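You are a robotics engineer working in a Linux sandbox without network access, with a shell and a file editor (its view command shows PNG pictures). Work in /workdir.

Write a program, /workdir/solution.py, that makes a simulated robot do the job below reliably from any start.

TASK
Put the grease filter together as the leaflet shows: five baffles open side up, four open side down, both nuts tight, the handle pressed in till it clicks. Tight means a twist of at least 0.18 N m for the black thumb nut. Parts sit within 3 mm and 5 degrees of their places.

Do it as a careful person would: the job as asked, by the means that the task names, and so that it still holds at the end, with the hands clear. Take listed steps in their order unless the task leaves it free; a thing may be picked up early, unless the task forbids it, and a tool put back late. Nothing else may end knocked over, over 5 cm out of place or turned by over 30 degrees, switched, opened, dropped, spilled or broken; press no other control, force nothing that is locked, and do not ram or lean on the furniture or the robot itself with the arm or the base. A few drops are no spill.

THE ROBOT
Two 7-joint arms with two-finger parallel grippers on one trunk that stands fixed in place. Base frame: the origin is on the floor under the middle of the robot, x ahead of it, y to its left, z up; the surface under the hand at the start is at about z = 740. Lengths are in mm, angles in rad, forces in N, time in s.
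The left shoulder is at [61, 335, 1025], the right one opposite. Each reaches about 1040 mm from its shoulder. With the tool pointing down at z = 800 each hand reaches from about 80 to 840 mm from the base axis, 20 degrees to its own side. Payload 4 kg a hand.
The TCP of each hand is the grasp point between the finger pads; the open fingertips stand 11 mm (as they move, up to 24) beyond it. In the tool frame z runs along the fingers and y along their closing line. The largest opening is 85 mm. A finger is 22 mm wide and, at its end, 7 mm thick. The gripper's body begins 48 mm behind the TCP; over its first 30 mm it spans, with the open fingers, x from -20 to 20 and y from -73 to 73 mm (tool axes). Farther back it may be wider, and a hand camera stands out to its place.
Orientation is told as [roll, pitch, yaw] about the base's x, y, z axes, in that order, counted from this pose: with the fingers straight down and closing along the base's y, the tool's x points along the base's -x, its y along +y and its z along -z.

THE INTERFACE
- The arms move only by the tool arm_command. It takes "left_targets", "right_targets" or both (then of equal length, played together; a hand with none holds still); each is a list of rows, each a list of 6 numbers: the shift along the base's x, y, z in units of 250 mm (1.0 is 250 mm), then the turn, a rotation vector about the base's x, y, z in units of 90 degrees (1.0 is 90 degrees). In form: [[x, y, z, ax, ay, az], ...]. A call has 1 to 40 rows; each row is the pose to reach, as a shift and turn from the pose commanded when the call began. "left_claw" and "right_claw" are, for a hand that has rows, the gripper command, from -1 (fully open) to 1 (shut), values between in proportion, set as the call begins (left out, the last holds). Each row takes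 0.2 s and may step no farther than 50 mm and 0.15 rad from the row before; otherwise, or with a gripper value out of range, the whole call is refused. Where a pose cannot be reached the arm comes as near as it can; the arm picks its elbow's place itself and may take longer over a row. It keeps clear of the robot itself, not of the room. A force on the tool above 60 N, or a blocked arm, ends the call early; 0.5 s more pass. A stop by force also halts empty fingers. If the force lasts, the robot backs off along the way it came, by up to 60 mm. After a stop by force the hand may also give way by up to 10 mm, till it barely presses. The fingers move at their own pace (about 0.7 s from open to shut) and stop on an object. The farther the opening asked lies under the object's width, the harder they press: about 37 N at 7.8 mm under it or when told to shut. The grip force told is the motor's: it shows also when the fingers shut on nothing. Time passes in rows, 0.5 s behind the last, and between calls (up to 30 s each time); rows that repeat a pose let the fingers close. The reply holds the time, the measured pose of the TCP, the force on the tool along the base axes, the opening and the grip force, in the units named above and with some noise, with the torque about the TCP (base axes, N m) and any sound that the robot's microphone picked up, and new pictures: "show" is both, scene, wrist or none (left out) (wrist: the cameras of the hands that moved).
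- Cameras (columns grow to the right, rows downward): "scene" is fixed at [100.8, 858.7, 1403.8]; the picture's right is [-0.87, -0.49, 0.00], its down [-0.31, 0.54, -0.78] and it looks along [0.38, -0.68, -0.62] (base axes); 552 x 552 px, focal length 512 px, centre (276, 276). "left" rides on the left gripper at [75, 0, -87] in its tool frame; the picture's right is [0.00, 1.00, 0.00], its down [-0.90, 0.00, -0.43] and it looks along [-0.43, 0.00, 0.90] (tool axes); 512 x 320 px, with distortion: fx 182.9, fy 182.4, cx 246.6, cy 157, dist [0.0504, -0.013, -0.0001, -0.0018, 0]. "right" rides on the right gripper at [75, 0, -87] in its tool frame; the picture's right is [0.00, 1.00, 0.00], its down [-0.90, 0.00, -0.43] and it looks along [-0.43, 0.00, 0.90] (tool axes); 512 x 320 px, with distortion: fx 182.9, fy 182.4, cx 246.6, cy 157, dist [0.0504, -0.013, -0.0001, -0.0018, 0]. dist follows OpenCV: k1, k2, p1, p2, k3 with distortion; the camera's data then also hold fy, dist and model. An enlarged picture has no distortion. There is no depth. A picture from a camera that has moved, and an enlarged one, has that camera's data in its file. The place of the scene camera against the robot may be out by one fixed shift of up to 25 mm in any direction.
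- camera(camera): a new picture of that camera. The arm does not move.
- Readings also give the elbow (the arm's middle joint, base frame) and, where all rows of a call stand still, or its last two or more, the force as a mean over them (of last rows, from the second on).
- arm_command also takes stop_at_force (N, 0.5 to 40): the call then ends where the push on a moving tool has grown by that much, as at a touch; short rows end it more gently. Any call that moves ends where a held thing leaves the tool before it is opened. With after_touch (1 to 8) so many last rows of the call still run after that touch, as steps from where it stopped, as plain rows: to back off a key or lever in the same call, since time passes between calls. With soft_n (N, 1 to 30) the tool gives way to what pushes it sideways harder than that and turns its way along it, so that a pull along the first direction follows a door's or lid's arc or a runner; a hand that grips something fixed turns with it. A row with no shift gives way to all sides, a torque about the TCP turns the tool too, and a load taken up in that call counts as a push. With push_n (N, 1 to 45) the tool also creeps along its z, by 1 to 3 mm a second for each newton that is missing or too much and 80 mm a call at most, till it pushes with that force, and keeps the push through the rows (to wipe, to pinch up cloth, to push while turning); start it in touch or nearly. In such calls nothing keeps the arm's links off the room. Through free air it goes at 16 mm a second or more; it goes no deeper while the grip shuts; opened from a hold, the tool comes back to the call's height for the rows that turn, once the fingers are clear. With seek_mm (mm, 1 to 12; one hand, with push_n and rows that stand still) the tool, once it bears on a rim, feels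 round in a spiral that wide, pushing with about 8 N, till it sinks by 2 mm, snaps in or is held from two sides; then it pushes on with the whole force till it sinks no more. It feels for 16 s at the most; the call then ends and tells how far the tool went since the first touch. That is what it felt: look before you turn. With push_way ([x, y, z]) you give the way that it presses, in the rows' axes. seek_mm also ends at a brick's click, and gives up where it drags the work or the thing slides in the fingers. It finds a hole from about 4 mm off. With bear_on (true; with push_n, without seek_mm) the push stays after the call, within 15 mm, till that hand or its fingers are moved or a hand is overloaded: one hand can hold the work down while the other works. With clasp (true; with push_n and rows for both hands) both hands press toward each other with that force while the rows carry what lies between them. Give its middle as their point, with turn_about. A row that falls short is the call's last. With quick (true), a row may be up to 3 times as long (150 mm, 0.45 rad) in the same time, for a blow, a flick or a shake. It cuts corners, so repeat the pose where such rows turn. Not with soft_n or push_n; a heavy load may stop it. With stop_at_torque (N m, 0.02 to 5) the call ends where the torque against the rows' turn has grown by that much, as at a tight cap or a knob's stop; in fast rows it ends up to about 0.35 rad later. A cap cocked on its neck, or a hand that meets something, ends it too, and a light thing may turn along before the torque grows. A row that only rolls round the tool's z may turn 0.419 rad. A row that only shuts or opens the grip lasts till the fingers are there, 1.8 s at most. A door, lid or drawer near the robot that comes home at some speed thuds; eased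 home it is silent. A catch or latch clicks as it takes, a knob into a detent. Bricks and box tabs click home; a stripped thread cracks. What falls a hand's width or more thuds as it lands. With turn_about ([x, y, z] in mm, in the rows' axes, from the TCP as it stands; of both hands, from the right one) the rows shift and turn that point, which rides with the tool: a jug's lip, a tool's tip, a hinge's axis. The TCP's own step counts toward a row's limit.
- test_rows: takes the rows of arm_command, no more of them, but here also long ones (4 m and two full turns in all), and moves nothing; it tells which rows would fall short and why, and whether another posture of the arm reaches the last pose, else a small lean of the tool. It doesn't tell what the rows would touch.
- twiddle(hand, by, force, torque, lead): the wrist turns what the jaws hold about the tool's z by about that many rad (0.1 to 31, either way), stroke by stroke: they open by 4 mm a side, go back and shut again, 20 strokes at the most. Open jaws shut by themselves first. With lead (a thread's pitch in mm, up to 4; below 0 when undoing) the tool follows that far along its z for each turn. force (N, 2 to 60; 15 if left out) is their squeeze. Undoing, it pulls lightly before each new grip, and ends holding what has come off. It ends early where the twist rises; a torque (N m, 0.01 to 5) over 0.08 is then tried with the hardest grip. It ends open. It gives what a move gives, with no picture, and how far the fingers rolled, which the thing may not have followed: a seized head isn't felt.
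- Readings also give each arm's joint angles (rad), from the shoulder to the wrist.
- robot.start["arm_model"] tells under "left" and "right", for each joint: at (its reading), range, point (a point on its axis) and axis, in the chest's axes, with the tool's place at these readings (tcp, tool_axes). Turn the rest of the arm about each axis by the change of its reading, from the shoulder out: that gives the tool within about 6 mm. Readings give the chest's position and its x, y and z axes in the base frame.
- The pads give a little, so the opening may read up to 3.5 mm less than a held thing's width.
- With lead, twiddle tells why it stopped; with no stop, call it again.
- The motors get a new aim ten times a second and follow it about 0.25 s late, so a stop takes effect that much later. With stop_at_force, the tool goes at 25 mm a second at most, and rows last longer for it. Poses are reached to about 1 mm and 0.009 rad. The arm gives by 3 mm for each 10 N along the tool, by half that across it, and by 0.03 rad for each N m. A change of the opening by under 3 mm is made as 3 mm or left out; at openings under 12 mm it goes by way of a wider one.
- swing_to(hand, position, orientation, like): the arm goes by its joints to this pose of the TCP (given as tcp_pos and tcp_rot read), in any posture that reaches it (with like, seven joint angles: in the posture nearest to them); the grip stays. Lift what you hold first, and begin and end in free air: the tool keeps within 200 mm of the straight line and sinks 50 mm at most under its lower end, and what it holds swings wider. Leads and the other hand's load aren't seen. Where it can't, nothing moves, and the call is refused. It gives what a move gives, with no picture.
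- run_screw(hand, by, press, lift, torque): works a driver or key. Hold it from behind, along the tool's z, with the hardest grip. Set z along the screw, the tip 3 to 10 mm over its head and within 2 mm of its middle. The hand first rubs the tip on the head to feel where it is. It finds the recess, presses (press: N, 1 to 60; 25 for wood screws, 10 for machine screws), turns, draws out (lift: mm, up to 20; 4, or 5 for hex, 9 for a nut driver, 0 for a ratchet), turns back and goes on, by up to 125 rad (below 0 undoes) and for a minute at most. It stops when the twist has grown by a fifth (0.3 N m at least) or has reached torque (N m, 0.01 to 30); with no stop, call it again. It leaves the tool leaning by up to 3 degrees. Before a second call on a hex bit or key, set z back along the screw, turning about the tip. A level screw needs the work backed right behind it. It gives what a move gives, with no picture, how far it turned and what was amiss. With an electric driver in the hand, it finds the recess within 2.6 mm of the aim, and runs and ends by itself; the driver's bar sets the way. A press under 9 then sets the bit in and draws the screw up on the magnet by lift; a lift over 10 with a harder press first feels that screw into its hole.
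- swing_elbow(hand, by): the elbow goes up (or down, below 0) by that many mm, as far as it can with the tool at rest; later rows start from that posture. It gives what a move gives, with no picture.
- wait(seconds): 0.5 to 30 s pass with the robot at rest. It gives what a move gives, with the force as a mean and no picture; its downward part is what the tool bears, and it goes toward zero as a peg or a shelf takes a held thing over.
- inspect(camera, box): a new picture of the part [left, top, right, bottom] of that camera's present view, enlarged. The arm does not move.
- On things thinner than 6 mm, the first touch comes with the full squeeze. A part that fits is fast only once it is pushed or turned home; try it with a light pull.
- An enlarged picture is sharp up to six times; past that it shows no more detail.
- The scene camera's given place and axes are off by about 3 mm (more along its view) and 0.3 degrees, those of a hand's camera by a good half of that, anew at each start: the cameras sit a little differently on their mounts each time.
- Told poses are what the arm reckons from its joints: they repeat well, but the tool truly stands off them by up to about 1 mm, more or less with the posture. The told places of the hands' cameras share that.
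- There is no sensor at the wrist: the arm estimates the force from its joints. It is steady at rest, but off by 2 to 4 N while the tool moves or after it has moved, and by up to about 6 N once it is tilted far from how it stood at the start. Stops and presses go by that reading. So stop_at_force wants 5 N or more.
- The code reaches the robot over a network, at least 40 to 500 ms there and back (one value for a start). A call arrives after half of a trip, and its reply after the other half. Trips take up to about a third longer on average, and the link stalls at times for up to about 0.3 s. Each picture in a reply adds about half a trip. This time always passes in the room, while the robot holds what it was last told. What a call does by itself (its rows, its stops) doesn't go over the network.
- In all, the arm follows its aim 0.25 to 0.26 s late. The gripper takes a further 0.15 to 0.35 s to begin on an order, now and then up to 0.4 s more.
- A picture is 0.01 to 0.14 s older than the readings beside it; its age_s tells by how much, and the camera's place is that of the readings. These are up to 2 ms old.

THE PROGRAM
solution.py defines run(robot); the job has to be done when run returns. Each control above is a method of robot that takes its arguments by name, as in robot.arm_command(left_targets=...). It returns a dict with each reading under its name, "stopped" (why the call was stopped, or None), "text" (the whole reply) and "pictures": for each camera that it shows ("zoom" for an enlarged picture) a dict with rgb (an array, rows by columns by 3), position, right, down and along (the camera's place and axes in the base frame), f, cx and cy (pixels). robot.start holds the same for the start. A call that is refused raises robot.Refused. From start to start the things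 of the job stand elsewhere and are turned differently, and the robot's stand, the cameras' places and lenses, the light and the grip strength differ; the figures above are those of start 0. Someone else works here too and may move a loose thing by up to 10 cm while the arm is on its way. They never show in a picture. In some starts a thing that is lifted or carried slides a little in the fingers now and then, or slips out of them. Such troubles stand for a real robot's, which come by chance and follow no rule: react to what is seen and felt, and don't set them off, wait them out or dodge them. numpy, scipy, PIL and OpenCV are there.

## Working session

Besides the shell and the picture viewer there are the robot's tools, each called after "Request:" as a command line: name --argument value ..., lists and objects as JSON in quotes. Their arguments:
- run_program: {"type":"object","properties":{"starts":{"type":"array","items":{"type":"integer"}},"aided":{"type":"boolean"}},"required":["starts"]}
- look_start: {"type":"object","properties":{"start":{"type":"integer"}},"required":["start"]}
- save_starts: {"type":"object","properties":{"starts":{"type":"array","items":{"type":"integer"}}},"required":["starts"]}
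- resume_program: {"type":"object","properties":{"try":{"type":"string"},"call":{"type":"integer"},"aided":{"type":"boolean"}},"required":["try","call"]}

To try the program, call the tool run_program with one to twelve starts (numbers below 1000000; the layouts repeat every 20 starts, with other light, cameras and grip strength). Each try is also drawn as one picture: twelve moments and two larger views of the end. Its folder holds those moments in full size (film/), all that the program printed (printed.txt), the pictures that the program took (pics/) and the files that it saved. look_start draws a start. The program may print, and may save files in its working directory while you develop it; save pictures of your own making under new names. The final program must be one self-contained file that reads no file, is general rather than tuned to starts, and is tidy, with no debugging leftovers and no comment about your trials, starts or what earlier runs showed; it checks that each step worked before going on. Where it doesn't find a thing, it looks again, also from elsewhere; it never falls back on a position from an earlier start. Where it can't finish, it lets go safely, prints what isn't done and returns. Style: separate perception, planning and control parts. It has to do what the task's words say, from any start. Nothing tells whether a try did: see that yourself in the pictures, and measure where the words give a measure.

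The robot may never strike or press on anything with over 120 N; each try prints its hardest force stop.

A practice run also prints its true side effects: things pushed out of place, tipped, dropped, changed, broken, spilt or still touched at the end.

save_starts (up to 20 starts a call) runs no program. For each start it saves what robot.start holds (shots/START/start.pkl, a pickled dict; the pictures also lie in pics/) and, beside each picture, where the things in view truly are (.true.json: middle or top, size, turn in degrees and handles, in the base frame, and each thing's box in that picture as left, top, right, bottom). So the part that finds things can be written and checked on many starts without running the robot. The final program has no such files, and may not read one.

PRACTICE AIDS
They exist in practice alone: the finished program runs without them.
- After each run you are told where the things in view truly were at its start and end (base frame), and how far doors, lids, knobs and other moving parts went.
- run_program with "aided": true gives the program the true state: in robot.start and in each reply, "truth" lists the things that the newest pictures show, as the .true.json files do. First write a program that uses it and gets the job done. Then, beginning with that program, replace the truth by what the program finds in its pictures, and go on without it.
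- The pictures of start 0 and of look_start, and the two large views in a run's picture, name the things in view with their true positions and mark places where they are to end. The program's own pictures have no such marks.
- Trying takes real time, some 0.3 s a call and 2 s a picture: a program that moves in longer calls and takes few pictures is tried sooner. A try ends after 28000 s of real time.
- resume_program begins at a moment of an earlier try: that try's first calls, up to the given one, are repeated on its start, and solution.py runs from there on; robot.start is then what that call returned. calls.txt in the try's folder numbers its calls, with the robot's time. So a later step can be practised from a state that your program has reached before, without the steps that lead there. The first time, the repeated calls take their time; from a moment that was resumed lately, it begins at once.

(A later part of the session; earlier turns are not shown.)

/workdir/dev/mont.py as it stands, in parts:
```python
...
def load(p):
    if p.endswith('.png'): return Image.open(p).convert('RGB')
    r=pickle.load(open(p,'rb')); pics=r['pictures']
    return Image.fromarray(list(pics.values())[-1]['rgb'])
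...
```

Request:
run_program --starts '[3,4,8,9,10,12,15,19]'

```text
start 3: the program ran to its end; ended at 33 s after 28 calls; force stops 0; side effects: none; picture: runs/009_start3/film.png
truly, at the start (base frame, mm): filter frame middle [518.0, 69.0, 768.0], turned 170.0 degrees; steel baffle middle [483.0, 252.0, 749.0], turned -100.0 degrees; steel baffle middle [613.0, 327.0, 749.0], turned -87.0 degrees; steel baffle middle [517.0, 393.0, 749.0], turned -89.0 degrees; steel baffle middle [562.0, 451.0, 749.0], turned -91.0 degrees; steel baffle middle [540.0, 603.0, 749.0], turned -77.0 degrees; steel baffle middle [529.0, -105.0, 749.0], turned -90.0 degrees; steel baffle middle [500.0, -193.0, 749.0], turned -90.0 degrees; steel baffle middle [565.0, -250.0, 749.0], turned -87.0 degrees; steel baffle middle [571.0, -356.0, 749.0], turned -82.0 degrees; clamp bar middle [336.0, 493.0, 746.0], turned 107.0 degrees; black thumb nut middle [314.0, -2.0, 747.0], turned 135.0 degrees; black thumb nut middle [296.0, -140.0, 747.0], turned 53.0 degrees; black filter handle middle [367.0, -135.0, 765.0], turned -97.0 degrees; handle block middle [367.0, -135.0, 747.0], turned -97.0 degrees
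truly, at the end (base frame, mm): filter frame middle [518.0, 69.0, 768.0], turned 170.0 degrees; steel baffle middle [483.0, 252.0, 749.0], turned -100.0 degrees; steel baffle middle [613.0, 327.0, 749.0], turned -87.0 degrees; steel baffle middle [517.0, 393.0, 749.0], turned -89.0 degrees; steel baffle middle [562.0, 451.0, 749.0], turned -91.0 degrees; steel baffle middle [540.0, 603.0, 749.0], turned -77.0 degrees; steel baffle middle [529.0, -105.0, 749.0], turned -90.0 degrees; steel baffle middle [500.0, -193.0, 749.0], turned -90.0 degrees; steel baffle middle [565.0, -250.0, 749.0], turned -87.0 degrees; steel baffle middle [571.0, -356.0, 749.0], turned -82.0 degrees; clamp bar middle [336.0, 493.0, 746.0], turned 107.0 degrees; black thumb nut middle [314.0, -2.0, 747.0], turned 135.0 degrees; black thumb nut middle [296.0, -140.0, 747.0], turned 53.0 degrees; black filter handle middle [367.0, -135.0, 765.0], turned -97.0 degrees; long black divider middle [422.0, -600.0, 768.0], turned -90.0 degrees; short white divider middle [474.0, -600.0, 768.0], turned 90.0 degrees

start 4: the program ran to its end; ended at 42 s after 28 calls; force stops 0; side effects: none; picture: runs/009_start4/film.png
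truly, at the start (base frame, mm): filter frame middle [662.0, 115.0, 768.0], turned -3.0 degrees; steel baffle middle [670.0, 273.0, 749.0], turned -93.0 degrees; steel baffle middle [673.0, 338.0, 749.0], turned -91.0 degrees; steel baffle middle [665.0, 392.0, 749.0], turned -90.0 degrees; steel baffle middle [622.0, 452.0, 749.0], turned -89.0 degrees; steel baffle middle [730.0, 556.0, 749.0], turned 119.0 degrees; steel baffle middle [611.0, -72.0, 749.0], turned -97.0 degrees; steel baffle middle [642.0, -159.0, 749.0], turned -89.0 degrees; steel baffle middle [721.0, -238.0, 749.0], turned -76.0 degrees; steel baffle middle [630.0, -332.0, 749.0], turned -79.0 degrees; clamp bar middle [486.0, 365.0, 746.0], turned 91.0 degrees; black thumb nut middle [441.0, 31.0, 747.0], turned -84.0 degrees; black thumb nut middle [427.0, -296.0, 747.0], turned -113.0 degrees; black filter handle middle [435.0, -178.0, 747.0], turned 78.0 degrees; handle block middle [500.0, -250.0, 747.0], turned -90.0 degrees; long black divider middle [572.0, -600.0, 768.0], turned -90.0 degrees
truly, at the end (base frame, mm): filter frame middle [662.0, 115.0, 768.0], turned -3.0 degrees; steel baffle middle [670.0, 273.0, 749.0], turned -93.0 degrees; steel baffle middle [673.0, 338.0, 749.0], turned -91.0 degrees; steel baffle middle [665.0, 392.0, 749.0], turned -90.0 degrees; steel baffle middle [622.0, 452.0, 749.0], turned -89.0 degrees; steel baffle middle [730.0, 556.0, 749.0], turned 119.0 degrees; steel baffle middle [611.0, -72.0, 749.0], turned -97.0 degrees; steel baffle middle [642.0, -159.0, 749.0], turned -89.0 degrees; steel baffle middle [721.0, -238.0, 749.0], turned -76.0 degrees; steel baffle middle [630.0, -332.0, 749.0], turned -79.0 degrees; clamp bar middle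 [486.0, 365.0, 746.0], turned 91.0 degrees; black thumb nut middle [441.0, 31.0, 747.0], turned -84.0 degrees; black filter handle middle [435.0, -178.0, 747.0], turned 78.0 degrees; green marker middle [485.0, -670.0, 756.0], turned -90.0 degrees; long black divider middle [572.0, -600.0, 768.0], turned -90.0 degrees; marker block middle [485.0, -670.0, 747.0], turned -90.0 degrees

start 8: the program ran to its end; ended at 34 s after 28 calls; force stops 0; side effects: none; picture: runs/009_start8/film.png
truly, at the start (base frame, mm): filter frame middle [546.0, 78.0, 768.0], turned -84.0 degrees; steel baffle middle [566.0, 270.0, 749.0], turned -86.0 degrees; steel baffle middle [565.0, 330.0, 749.0], turned -90.0 degrees; steel baffle middle [558.0, 389.0, 749.0], turned -93.0 degrees; steel baffle middle [580.0, 454.0, 749.0], turned -89.0 degrees; steel baffle middle [592.0, 614.0, 749.0], turned 72.0 degrees; steel baffle middle [514.0, -109.0, 749.0], turned -89.0 degrees; steel baffle middle [595.0, -163.0, 749.0], turned -90.0 degrees; steel baffle middle [617.0, -245.0, 749.0], turned -89.0 degrees; steel baffle middle [534.0, -361.0, 749.0], turned -90.0 degrees; clamp bar middle [392.0, 389.0, 746.0], turned -78.0 degrees; black thumb nut middle [357.0, 142.0, 747.0], turned -143.0 degrees; black thumb nut middle [351.0, -151.0, 747.0], turned -164.0 degrees; black filter handle middle [362.0, 2.0, 747.0], turned -145.0 degrees; handle block middle [400.0, -250.0, 747.0], turned -90.0 degrees; leaflet middle [814.0, 203.0, 873.0], turned -88.0 degrees
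truly, at the end (base frame, mm): filter frame middle [546.0, 78.0, 768.0], turned -84.0 degrees; steel baffle middle [566.0, 270.0, 749.0], turned -86.0 degrees; steel baffle middle [565.0, 330.0, 749.0], turned -90.0 degrees; steel baffle middle [558.0, 389.0, 749.0], turned -93.0 degrees; steel baffle middle [580.0, 454.0, 749.0], turned -89.0 degrees; steel baffle middle [592.0, 614.0, 749.0], turned 72.0 degrees; steel baffle middle [514.0, -109.0, 749.0], turned -89.0 degrees; steel baffle middle [595.0, -163.0, 749.0], turned -90.0 degrees; steel baffle middle [617.0, -245.0, 749.0], turned -89.0 degrees; steel baffle middle [534.0, -361.0, 749.0], turned -90.0 degrees; clamp bar middle [392.0, 389.0, 746.0], turned -78.0 degrees; black thumb nut middle [357.0, 142.0, 747.0], turned -143.0 degrees; black thumb nut middle [351.0, -151.0, 747.0], turned -164.0 degrees; black filter handle middle [362.0, 2.0, 747.0], turned -145.0 degrees; long black divider middle [472.0, -600.0, 768.0], turned -90.0 degrees; short white divider middle [524.0, -600.0, 768.0], turned 90.0 degrees

start 9: the program ran to its end; ended at 34 s after 28 calls; force stops 0; side effects: none; picture: runs/009_start9/film.png
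truly, at the start (base frame, mm): filter frame middle [486.0, 23.0, 768.0], turned -92.0 degrees; steel baffle middle [339.0, 209.0, 749.0], turned -98.0 degrees; steel baffle middle [449.0, 283.0, 749.0], turned -87.0 degrees; steel baffle middle [350.0, 519.0, 749.0], turned -178.0 degrees; steel baffle middle [508.0, 406.0, 749.0], turned 89.0 degrees; steel baffle middle [551.0, 508.0, 749.0], turned -103.0 degrees; steel baffle middle [534.0, -160.0, 749.0], turned -95.0 degrees; steel baffle middle [468.0, -246.0, 749.0], turned -92.0 degrees; steel baffle middle [461.0, -310.0, 749.0], turned -90.0 degrees; steel baffle middle [465.0, -369.0, 749.0], turned -90.0 degrees; clamp bar middle [236.0, 396.0, 746.0], turned -88.0 degrees; black thumb nut middle [479.0, 202.0, 747.0], turned 117.0 degrees; black thumb nut middle [288.0, 68.0, 747.0], turned -109.0 degrees; black filter handle middle [432.0, -443.0, 747.0], turned 172.0 degrees; leaflet middle [714.0, 147.0, 873.0], turned -90.0 degrees; handle block middle [300.0, -300.0, 747.0], turned -90.0 degrees
truly, at the end (base frame, mm): filter frame middle [486.0, 23.0, 768.0], turned -92.0 degrees; steel baffle middle [339.0, 209.0, 749.0], turned -98.0 degrees; steel baffle middle [449.0, 283.0, 749.0], turned -87.0 degrees; steel baffle middle [350.0, 519.0, 749.0], turned -178.0 degrees; steel baffle middle [508.0, 406.0, 749.0], turned 89.0 degrees; steel baffle middle [551.0, 508.0, 749.0], turned -103.0 degrees; steel baffle middle [534.0, -160.0, 749.0], turned -95.0 degrees; steel baffle middle [468.0, -246.0, 749.0], turned -92.0 degrees; steel baffle middle [461.0, -310.0, 749.0], turned -90.0 degrees; steel baffle middle [465.0, -369.0, 749.0], turned -90.0 degrees; clamp bar middle [236.0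, 396.0, 746.0], turned -88.0 degrees; black thumb nut middle [479.0, 202.0, 747.0], turned 117.0 degrees; black thumb nut middle [288.0, 68.0, 747.0], turned -109.0 degrees; black filter handle middle [432.0, -443.0, 747.0], turned 172.0 degrees; rinse aid box middle [544.0, 685.0, 825.0], turned -90.0 degrees; short white divider middle [424.0, -650.0, 768.0], turned 90.0 degrees

start 10: the program ran to its end; ended at 32 s after 28 calls; force stops 0; side effects: none; picture: runs/009_start10/film.png
truly, at the start (base frame, mm): filter frame middle [663.0, 54.0, 768.0], turned -90.0 degrees; steel baffle middle [764.0, 226.0, 749.0], turned -90.0 degrees; steel baffle middle [727.0, 298.0, 749.0], turned -83.0 degrees; steel baffle middle [669.0, 393.0, 749.0], turned -85.0 degrees; steel baffle middle [666.0, 460.0, 749.0], turned -94.0 degrees; steel baffle middle [605.0, 638.0, 749.0], turned -169.0 degrees; steel baffle middle [655.0, -129.0, 749.0], turned -89.0 degrees; steel baffle middle [665.0, -183.0, 749.0], turned -90.0 degrees; steel baffle middle [663.0, -245.0, 749.0], turned -96.0 degrees; steel baffle middle [617.0, -354.0, 749.0], turned -93.0 degrees; clamp bar middle [484.0, 449.0, 746.0], turned -111.0 degrees; black thumb nut middle [513.0, 141.0, 747.0], turned -36.0 degrees; black thumb nut middle [451.0, -316.0, 747.0], turned 93.0 degrees; black filter handle middle [429.0, -239.0, 747.0], turned 83.0 degrees; handle block middle [500.0, -250.0, 747.0], turned -90.0 degrees; long black divider middle [572.0, -600.0, 768.0], turned -90.0 degrees
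truly, at the end (base frame, mm): filter frame middle [663.0, 54.0, 768.0], turned -90.0 degrees; steel baffle middle [764.0, 226.0, 749.0], turned -90.0 degrees; steel baffle middle [727.0, 298.0, 749.0], turned -83.0 degrees; steel baffle middle [669.0, 393.0, 749.0], turned -85.0 degrees; steel baffle middle [666.0, 460.0, 749.0], turned -94.0 degrees; steel baffle middle [605.0, 638.0, 749.0], turned -169.0 degrees; steel baffle middle [655.0, -129.0, 749.0], turned -89.0 degrees; steel baffle middle [665.0, -183.0, 749.0], turned -90.0 degrees; steel baffle middle [663.0, -245.0, 749.0], turned -96.0 degrees; steel baffle middle [617.0, -354.0, 749.0], turned -93.0 degrees; clamp bar middle [484.0, 449.0, 746.0], turned -111.0 degrees; black thumb nut middle [513.0, 141.0, 747.0], turned -36.0 degrees; black thumb nut middle [451.0, -316.0, 747.0], turned 93.0 degrees; black filter handle middle [429.0, -239.0, 747.0], turned 83.0 degrees; green marker middle [485.0, -670.0, 756.0], turned -90.0 degrees; long black divider middle [572.0, -600.0, 768.0], turned -90.0 degrees

start 12: the program ran to its end; ended at 31 s after 28 calls; force stops 0; side effects: none; picture: runs/009_start12/film.png
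truly, at the start (base frame, mm): filter frame middle [502.0, -25.0, 768.0], turned -92.0 degrees; steel baffle middle [543.0, 165.0, 749.0], turned -90.0 degrees; steel baffle middle [534.0, 234.0, 749.0], turned -93.0 degrees; steel baffle middle [515.0, 292.0, 749.0], turned -90.0 degrees; steel baffle middle [511.0, 358.0, 749.0], turned -91.0 degrees; steel baffle middle [481.0, 468.0, 749.0], turned 49.0 degrees; steel baffle middle [503.0, -217.0, 749.0], turned -98.0 degrees; steel baffle middle [485.0, -288.0, 749.0], turned -92.0 degrees; steel baffle middle [502.0, -355.0, 749.0], turned -96.0 degrees; steel baffle middle [421.0, -450.0, 749.0], turned -94.0 degrees; clamp bar middle [314.0, 248.0, 746.0], turned -109.0 degrees; black thumb nut middle [337.0, -51.0, 747.0], turned 27.0 degrees; black thumb nut middle [309.0, 16.0, 747.0], turned 133.0 degrees; black filter handle middle [308.0, -137.0, 747.0], turned 142.0 degrees; handle block middle [350.0, -350.0, 747.0], turned -90.0 degrees; leaflet middle [807.0, -47.0, 873.0], turned -94.0 degrees
truly, at the end (base frame, mm): filter frame middle [502.0, -25.0, 768.0], turned -92.0 degrees; steel baffle middle [543.0, 165.0, 749.0], turned -90.0 degrees; steel baffle middle [534.0, 234.0, 749.0], turned -93.0 degrees; steel baffle middle [515.0, 292.0, 749.0], turned -90.0 degrees; steel baffle middle [511.0, 358.0, 749.0], turned -91.0 degrees; steel baffle middle [481.0, 468.0, 749.0], turned 49.0 degrees; steel baffle middle [503.0, -217.0, 749.0], turned -98.0 degrees; steel baffle middle [485.0, -288.0, 749.0], turned -92.0 degrees; steel baffle middle [502.0, -355.0, 749.0], turned -96.0 degrees; steel baffle middle [421.0, -450.0, 749.0], turned -94.0 degrees; clamp bar middle [314.0, 248.0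, 746.0], turned -109.0 degrees; black thumb nut middle [337.0, -51.0, 747.0], turned 27.0 degrees; black thumb nut middle [309.0, 16.0, 747.0], turned 133.0 degrees; black filter handle middle [308.0, -137.0, 747.0], turned 142.0 degrees; rinse aid box middle [594.0, 635.0, 825.0], turned -90.0 degrees; long black divider middle [422.0, -700.0, 768.0], turned -90.0 degrees

start 15: the program ran to its end; ended at 45 s after 28 calls; force stops 0; side effects: none; picture: runs/009_start15/film.png
truly, at the start (base frame, mm): filter frame middle [425.0, 112.0, 768.0], turned -91.0 degrees; steel baffle middle [443.0, 292.0, 749.0], turned 91.0 degrees; steel baffle middle [505.0, 363.0, 749.0], turned -87.0 degrees; steel baffle middle [515.0, 477.0, 749.0], turned -89.0 degrees; steel baffle middle [392.0, 614.0, 749.0], turned 178.0 degrees; steel baffle middle [643.0, 633.0, 749.0], turned -78.0 degrees; steel baffle middle [465.0, -65.0, 749.0], turned -90.0 degrees; steel baffle middle [436.0, -135.0, 749.0], turned -99.0 degrees; steel baffle middle [501.0, -208.0, 749.0], turned -90.0 degrees; steel baffle middle [442.0, -276.0, 749.0], turned -86.0 degrees; clamp bar middle [253.0, 513.0, 746.0], turned 88.0 degrees; black thumb nut middle [260.0, -106.0, 747.0], turned 100.0 degrees; black thumb nut middle [432.0, -376.0, 747.0], turned 169.0 degrees; black filter handle middle [299.0, -336.0, 747.0], turned -74.0 degrees; handle block middle [300.0, -200.0, 747.0], turned -90.0 degrees; leaflet middle [732.0, 212.0, 873.0], turned -95.0 degrees
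truly, at the end (base frame, mm): filter frame middle [425.0, 112.0, 768.0], turned -91.0 degrees; steel baffle middle [443.0, 292.0, 749.0], turned 91.0 degrees; steel baffle middle [505.0, 363.0, 749.0], turned -87.0 degrees; steel baffle middle [515.0, 477.0, 749.0], turned -89.0 degrees; steel baffle middle [392.0, 614.0, 749.0], turned 178.0 degrees; steel baffle middle [643.0, 633.0, 749.0], turned -78.0 degrees; steel baffle middle [465.0, -65.0, 749.0], turned -90.0 degrees; steel baffle middle [436.0, -135.0, 749.0], turned -99.0 degrees; steel baffle middle [501.0, -208.0, 749.0], turned -90.0 degrees; steel baffle middle [442.0, -276.0, 749.0], turned -86.0 degrees; clamp bar middle [253.0, 513.0, 746.0], turned 88.0 degrees; black thumb nut middle [260.0, -106.0, 747.0], turned 100.0 degrees; black thumb nut middle [432.0, -376.0, 747.0], turned 169.0 degrees; black filter handle middle [299.0, -336.0, 747.0], turned -74.0 degrees; short white divider middle [424.0, -550.0, 768.0], turned 90.0 degrees; long black divider middle [372.0, -550.0, 768.0], turned -90.0 degrees

start 19: the program ran to its end; ended at 44 s after 28 calls; force stops 0; side effects: none; picture: runs/009_start19/film.png
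truly, at the start (base frame, mm): filter frame middle [547.0, 87.0, 768.0], turned -95.0 degrees; steel baffle middle [562.0, 266.0, 749.0], turned -91.0 degrees; steel baffle middle [502.0, 331.0, 749.0], turned -93.0 degrees; steel baffle middle [541.0, 391.0, 749.0], turned -88.0 degrees; steel baffle middle [602.0, 453.0, 749.0], turned -92.0 degrees; steel baffle middle [510.0, 574.0, 749.0], turned -67.0 degrees; steel baffle middle [540.0, -123.0, 749.0], turned -85.0 degrees; steel baffle middle [529.0, -189.0, 749.0], turned -90.0 degrees; steel baffle middle [620.0, -253.0, 749.0], turned -93.0 degrees; steel baffle middle [560.0, -347.0, 749.0], turned -72.0 degrees; clamp bar middle [334.0, 323.0, 746.0], turned -107.0 degrees; black thumb nut middle [431.0, 488.0, 747.0], turned 106.0 degrees; black thumb nut middle [373.0, 128.0, 747.0], turned 27.0 degrees; black filter handle middle [303.0, 32.0, 747.0], turned 100.0 degrees; handle block middle [350.0, -250.0, 747.0], turned -90.0 degrees; leaflet middle [799.0, 132.0, 873.0], turned -90.0 degrees
truly, at the end (base frame, mm): filter frame middle [547.0, 87.0, 768.0], turned -95.0 degrees; steel baffle middle [562.0, 266.0, 749.0], turned -91.0 degrees; steel baffle middle [502.0, 331.0, 749.0], turned -93.0 degrees; steel baffle middle [541.0, 391.0, 749.0], turned -88.0 degrees; steel baffle middle [602.0, 453.0, 749.0], turned -92.0 degrees; steel baffle middle [510.0, 574.0, 749.0], turned -67.0 degrees; steel baffle middle [540.0, -123.0, 749.0], turned -85.0 degrees; steel baffle middle [529.0, -189.0, 749.0], turned -90.0 degrees; steel baffle middle [620.0, -253.0, 749.0], turned -93.0 degrees; steel baffle middle [560.0, -347.0, 749.0], turned -72.0 degrees; clamp bar middle [334.0, 323.0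, 746.0], turned -107.0 degrees; black thumb nut middle [431.0, 488.0, 747.0], turned 106.0 degrees; black thumb nut middle [373.0, 128.0, 747.0], turned 27.0 degrees; black filter handle middle [303.0, 32.0, 747.0], turned 100.0 degrees; long black divider middle [422.0, -600.0, 768.0], turned -90.0 degrees; short white divider middle [474.0, -600.0, 768.0], turned 90.0 degrees
```

```bash
cd /workdir; python3 -c "
import pickle
for s in range(20):
    d=pickle.load(open(f'shots/{s}/start.pkl','rb'))
    print(s,d['left_tcp_pos'],d['left_joint angles'],d['right_tcp_pos'],d['right_joint angles'],d['chest position'][2])
for s in (1,11,13):
    L=pickle.load(open(f'runs/008_start{s}/survey.pkl','rb'))
    for h,r,p in L:
        for k in r:
            if 'reach' in k: print(s,h,r[k],r[h+'_tcp_pos'],r[h+'_joint angles'],r['left_elbow'],r['right_elbow'])
" | cut -c1-260
```

```text
0 [444.9, 115.6, 1067.3] [0.197, 0.351, -0.45, 1.396, 0.152, 1.428, 2.496] [444.1, -313.0, 1064.3] [-0.864, 0.614, -1.555, 1.567, 0.614, 1.564, 2.45] 1024.8
1 [541.1, 50.7, 1080.8] [0.393, 0.635, -0.307, 0.88, 0.182, 1.649, 2.513] [478.6, -397.0, 1039.6] [0.611, 0.44, 1.162, 1.564, -0.408, 1.407, -2.557] 1024.9
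2 [424.2, 177.3, 1084.2] [-0.009, 0.241, -0.524, 1.494, 0.12, 1.442, 2.625] [416.3, -195.6, 1096.5] [-0.443, 0.319, -1.1, 1.494, 0.284, 1.499, 2.485] 1024.7
3 [436.6, 144.2, 1087.3] [0.152, 0.288, -0.419, 1.412, 0.117, 1.466, 2.573] [489.4, -236.8, 1052.2] [-0.475, 0.552, -1.161, 1.431, 0.504, 1.482, 2.47] 1024.6
4 [497.8, 218.0, 1005.0] [-0.213, 0.468, -0.705, 1.506, 0.311, 1.279, 2.613] [497.3, -219.6, 988.8] [-0.319, 0.538, -0.894, 1.543, 0.433, 1.269, 2.506] 1024.6
5 [519.8, 157.7, 1026.5] [-0.058, 0.552, -0.723, 1.314, 0.358, 1.407, 2.494] [462.4, -286.2, 1027.1] [-0.737, 0.674, -1.48, 1.6, 0.674, 1.491, 2.358] 1024.6
6 [474.2, 265.3, 1035.4] [-0.15, 0.311, -0.414, 1.55, 0.127, 1.307, 2.862] [484.8, -245.7, 1061.6] [-0.482, 0.501, -1.1, 1.426, 0.443, 1.48, 2.536] 1024.9
7 [428.0, 167.6, 1066.4] [-0.089, 0.291, -0.675, 1.518, 0.182, 1.396, 2.545] [411.7, -204.8, 1089.4] [-0.559, 0.37, -1.267, 1.532, 0.353, 1.497, 2.426] 1024.8
8 [489.7, 236.5, 1061.7] [-0.15, 0.361, -0.531, 1.415, 0.182, 1.41, 2.759] [511.9, -184.1, 1005.0] [-0.187, 0.559, -0.829, 1.424, 0.412, 1.337, 2.48] 1024.8
9 [507.9, 190.9, 1036.2] [-0.227, 0.539, -0.892, 1.368, 0.415, 1.426, 2.489] [436.0, -145.7, 1074.0] [-0.054, 0.339, -0.723, 1.447, 0.223, 1.44, 2.473] 1024.9
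10 [527.7, 130.0, 1022.4] [0.061, 0.571, -0.613, 1.258, 0.319, 1.408, 2.492] [476.8, -260.4, 1006.5] [-0.473, 0.468, -0.951, 1.597, 0.393, 1.281, 2.601] 1024.9
11 [455.7, 63.1, 1097.9] [0.241, 0.463, -0.611, 1.175, 0.258, 1.578, 2.344] [468.0, -417.0, 1013.8] [0.449, 0.375, 0.932, 1.641, -0.314, 1.285, -2.601] 1024.7
12 [434.2, 150.6, 1079.5] [-0.058, 0.323, -0.707, 1.443, 0.209, 1.452, 2.492] [483.8, -247.6, 1008.6] [-0.531, 0.595, -1.192, 1.559, 0.559, 1.372, 2.426] 1024.9
13 [474.9, 263.2, 1041.6] [2.426, -0.813, 1.447, 1.573, 0.81, 1.658, 2.201] [443.5, -122.1, 1088.9] [0.127, 0.346, -0.541, 1.351, 0.176, 1.492, 2.485] 1024.9
14 [524.4, 290.7, 1011.3] [-0.579, 0.702, -1.237, 1.435, 0.66, 1.464, 2.492] [485.9, -243.9, 997.1] [-0.433, 0.518, -0.981, 1.578, 0.445, 1.283, 2.527] 1024.8
15 [482.1, 250.7, 1037.6] [-0.386, 0.424, -0.852, 1.501, 0.321, 1.363, 2.651] [476.5, -262.1, 1012.1] [-0.628, 0.668, -1.375, 1.583, 0.661, 1.438, 2.346] 1024.8
16 [538.3, 74.3, 1077.1] [0.309, 0.606, -0.391, 0.96, 0.218, 1.613, 2.515] [451.0, -302.0, 1094.4] [-0.801, 0.517, -1.433, 1.466, 0.518, 1.592, 2.546] 1024.7
17 [503.9, 202.1, 1054.9] [-0.234, 0.496, -0.85, 1.347, 0.368, 1.459, 2.546] [493.7, -226.9, 1012.3] [-0.428, 0.583, -1.101, 1.504, 0.524, 1.377, 2.436] 1024.9
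18 [484.8, 245.8, 1061.5] [-0.328, 0.398, -0.78, 1.431, 0.279, 1.426, 2.686] [437.1, -141.6, 1079.3] [-0.028, 0.339, -0.7, 1.422, 0.216, 1.457, 2.475] 1024.7
19 [504.7, 200.1, 1007.6] [-0.269, 0.555, -0.909, 1.457, 0.442, 1.344, 2.475] [515.1, -173.3, 1003.5] [-0.148, 0.571, -0.813, 1.403, 0.415, 1.344, 2.463] 1024.9
1 right row 1 (row 1: joint 6, 7 at its end (1 is at the shoulder); short by 10.0 mm and 0.0 rad) [398.6, -510.1, 1059.3] [0.321, 1.056, 2.185, 1.646, -0.942, 2.047, -3.061] [140.8, 374.2, 1435.0] [415.1, -228.0, 1228.2]
1 right row 1 (row 1: joint 6, 7 at its end (1 is at the shoulder); short by 34.0 mm and 0.0 rad) [396.9, -500.2, 1058.5] [0.349, 1.059, 2.199, 1.663, -0.932, 2.051, -3.063] [140.8, 374.2, 1435.0] [412.2, -218.0, 1226.1]
1 right row 1 (row 1: joint 6, 7 at its end (1 is at the shoulder); short by 41.0 mm and 0.0 rad) [397.4, -496.7, 1058.6] [0.358, 1.059, 2.203, 1.667, -0.929, 2.051, -3.06] [140.8, 374.2, 1435.0] [411.1, -215.1, 1226.0]
1 right row 1 (row 1: joint 6, 7 at its end (1 is at the shoulder); short by 45.0 mm and 0.0 rad) [398.7, -495.2, 1057.4] [0.361, 1.063, 2.203, 1.669, -0.932, 2.051, -3.065] [140.8, 374.2, 1435.0] [412.0, -213.0, 1225.0]
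1 right row 1 (row 1: joint 6, 7 at its end (1 is at the shoulder); short by 40.0 mm and 0.0 rad) [400.6, -495.7, 1057.6] [0.363, 1.061, 2.201, 1.667, -0.939, 2.049, -3.063] [140.8, 374.2, 1435.0] [411.2, -213.1, 1225.0]
11 right row 1 (row 1: joint 6, 7 at its end (1 is at the shoulder); short by 11.0 mm and 0.0 rad) [397.7, -510.0, 1058.6] [0.323, 1.049, 2.173, 1.644, -0.934, 2.042, -3.067] [131.8, 386.9, 1435.0] [413.0, -227.9, 1229.9]
11 right row 1 (row 1: joint 6, 7 at its end (1 is at the shoulder); short by 34.0 mm and 0.0 rad) [395.8, -500.2, 1058.9] [0.354, 1.052, 2.192, 1.663, -0.922, 2.04, -3.063] [131.8, 386.9, 1435.0] [409.9, -217.2, 1228.9]
11 right row 1 (row 1: joint 6, 7 at its end (1 is at the shoulder); short by 41.0 mm and 0.0 rad) [396.3, -496.2, 1057.8] [0.365, 1.056, 2.196, 1.669, -0.922, 2.042, -3.068] [131.8, 386.9, 1435.0] [410.1, -213.0, 1227.0]
11 right row 1 (row 1: joint 6, 7 at its end (1 is at the shoulder); short by 45.0 mm and 0.0 rad) [398.1, -495.1, 1056.7] [0.367, 1.059, 2.194, 1.667, -0.925, 2.042, -3.072] [131.8, 386.9, 1435.0] [410.1, -212.2, 1226.0]
11 right row 1 (row 1: joint 6, 7 at its end (1 is at the shoulder); short by 40.0 mm and 0.0 rad) [399.0, -495.2, 1056.8] [0.363, 1.065, 2.204, 1.672, -0.935, 2.051, -3.056] [131.8, 386.9, 1435.0] [411.9, -213.1, 1224.2]
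13 left row 3 (row 3: joint 1 at its end (1 is at the shoulder); short by 19.0 mm and 0.0 rad) [501.1, 61.7, 1060.7] [3.063, -0.901, 1.58, 1.169, 0.934, 1.806, 0.401] [386.0, 344.1, 1290.9] [123.1, -408.2, 1434.2]
```

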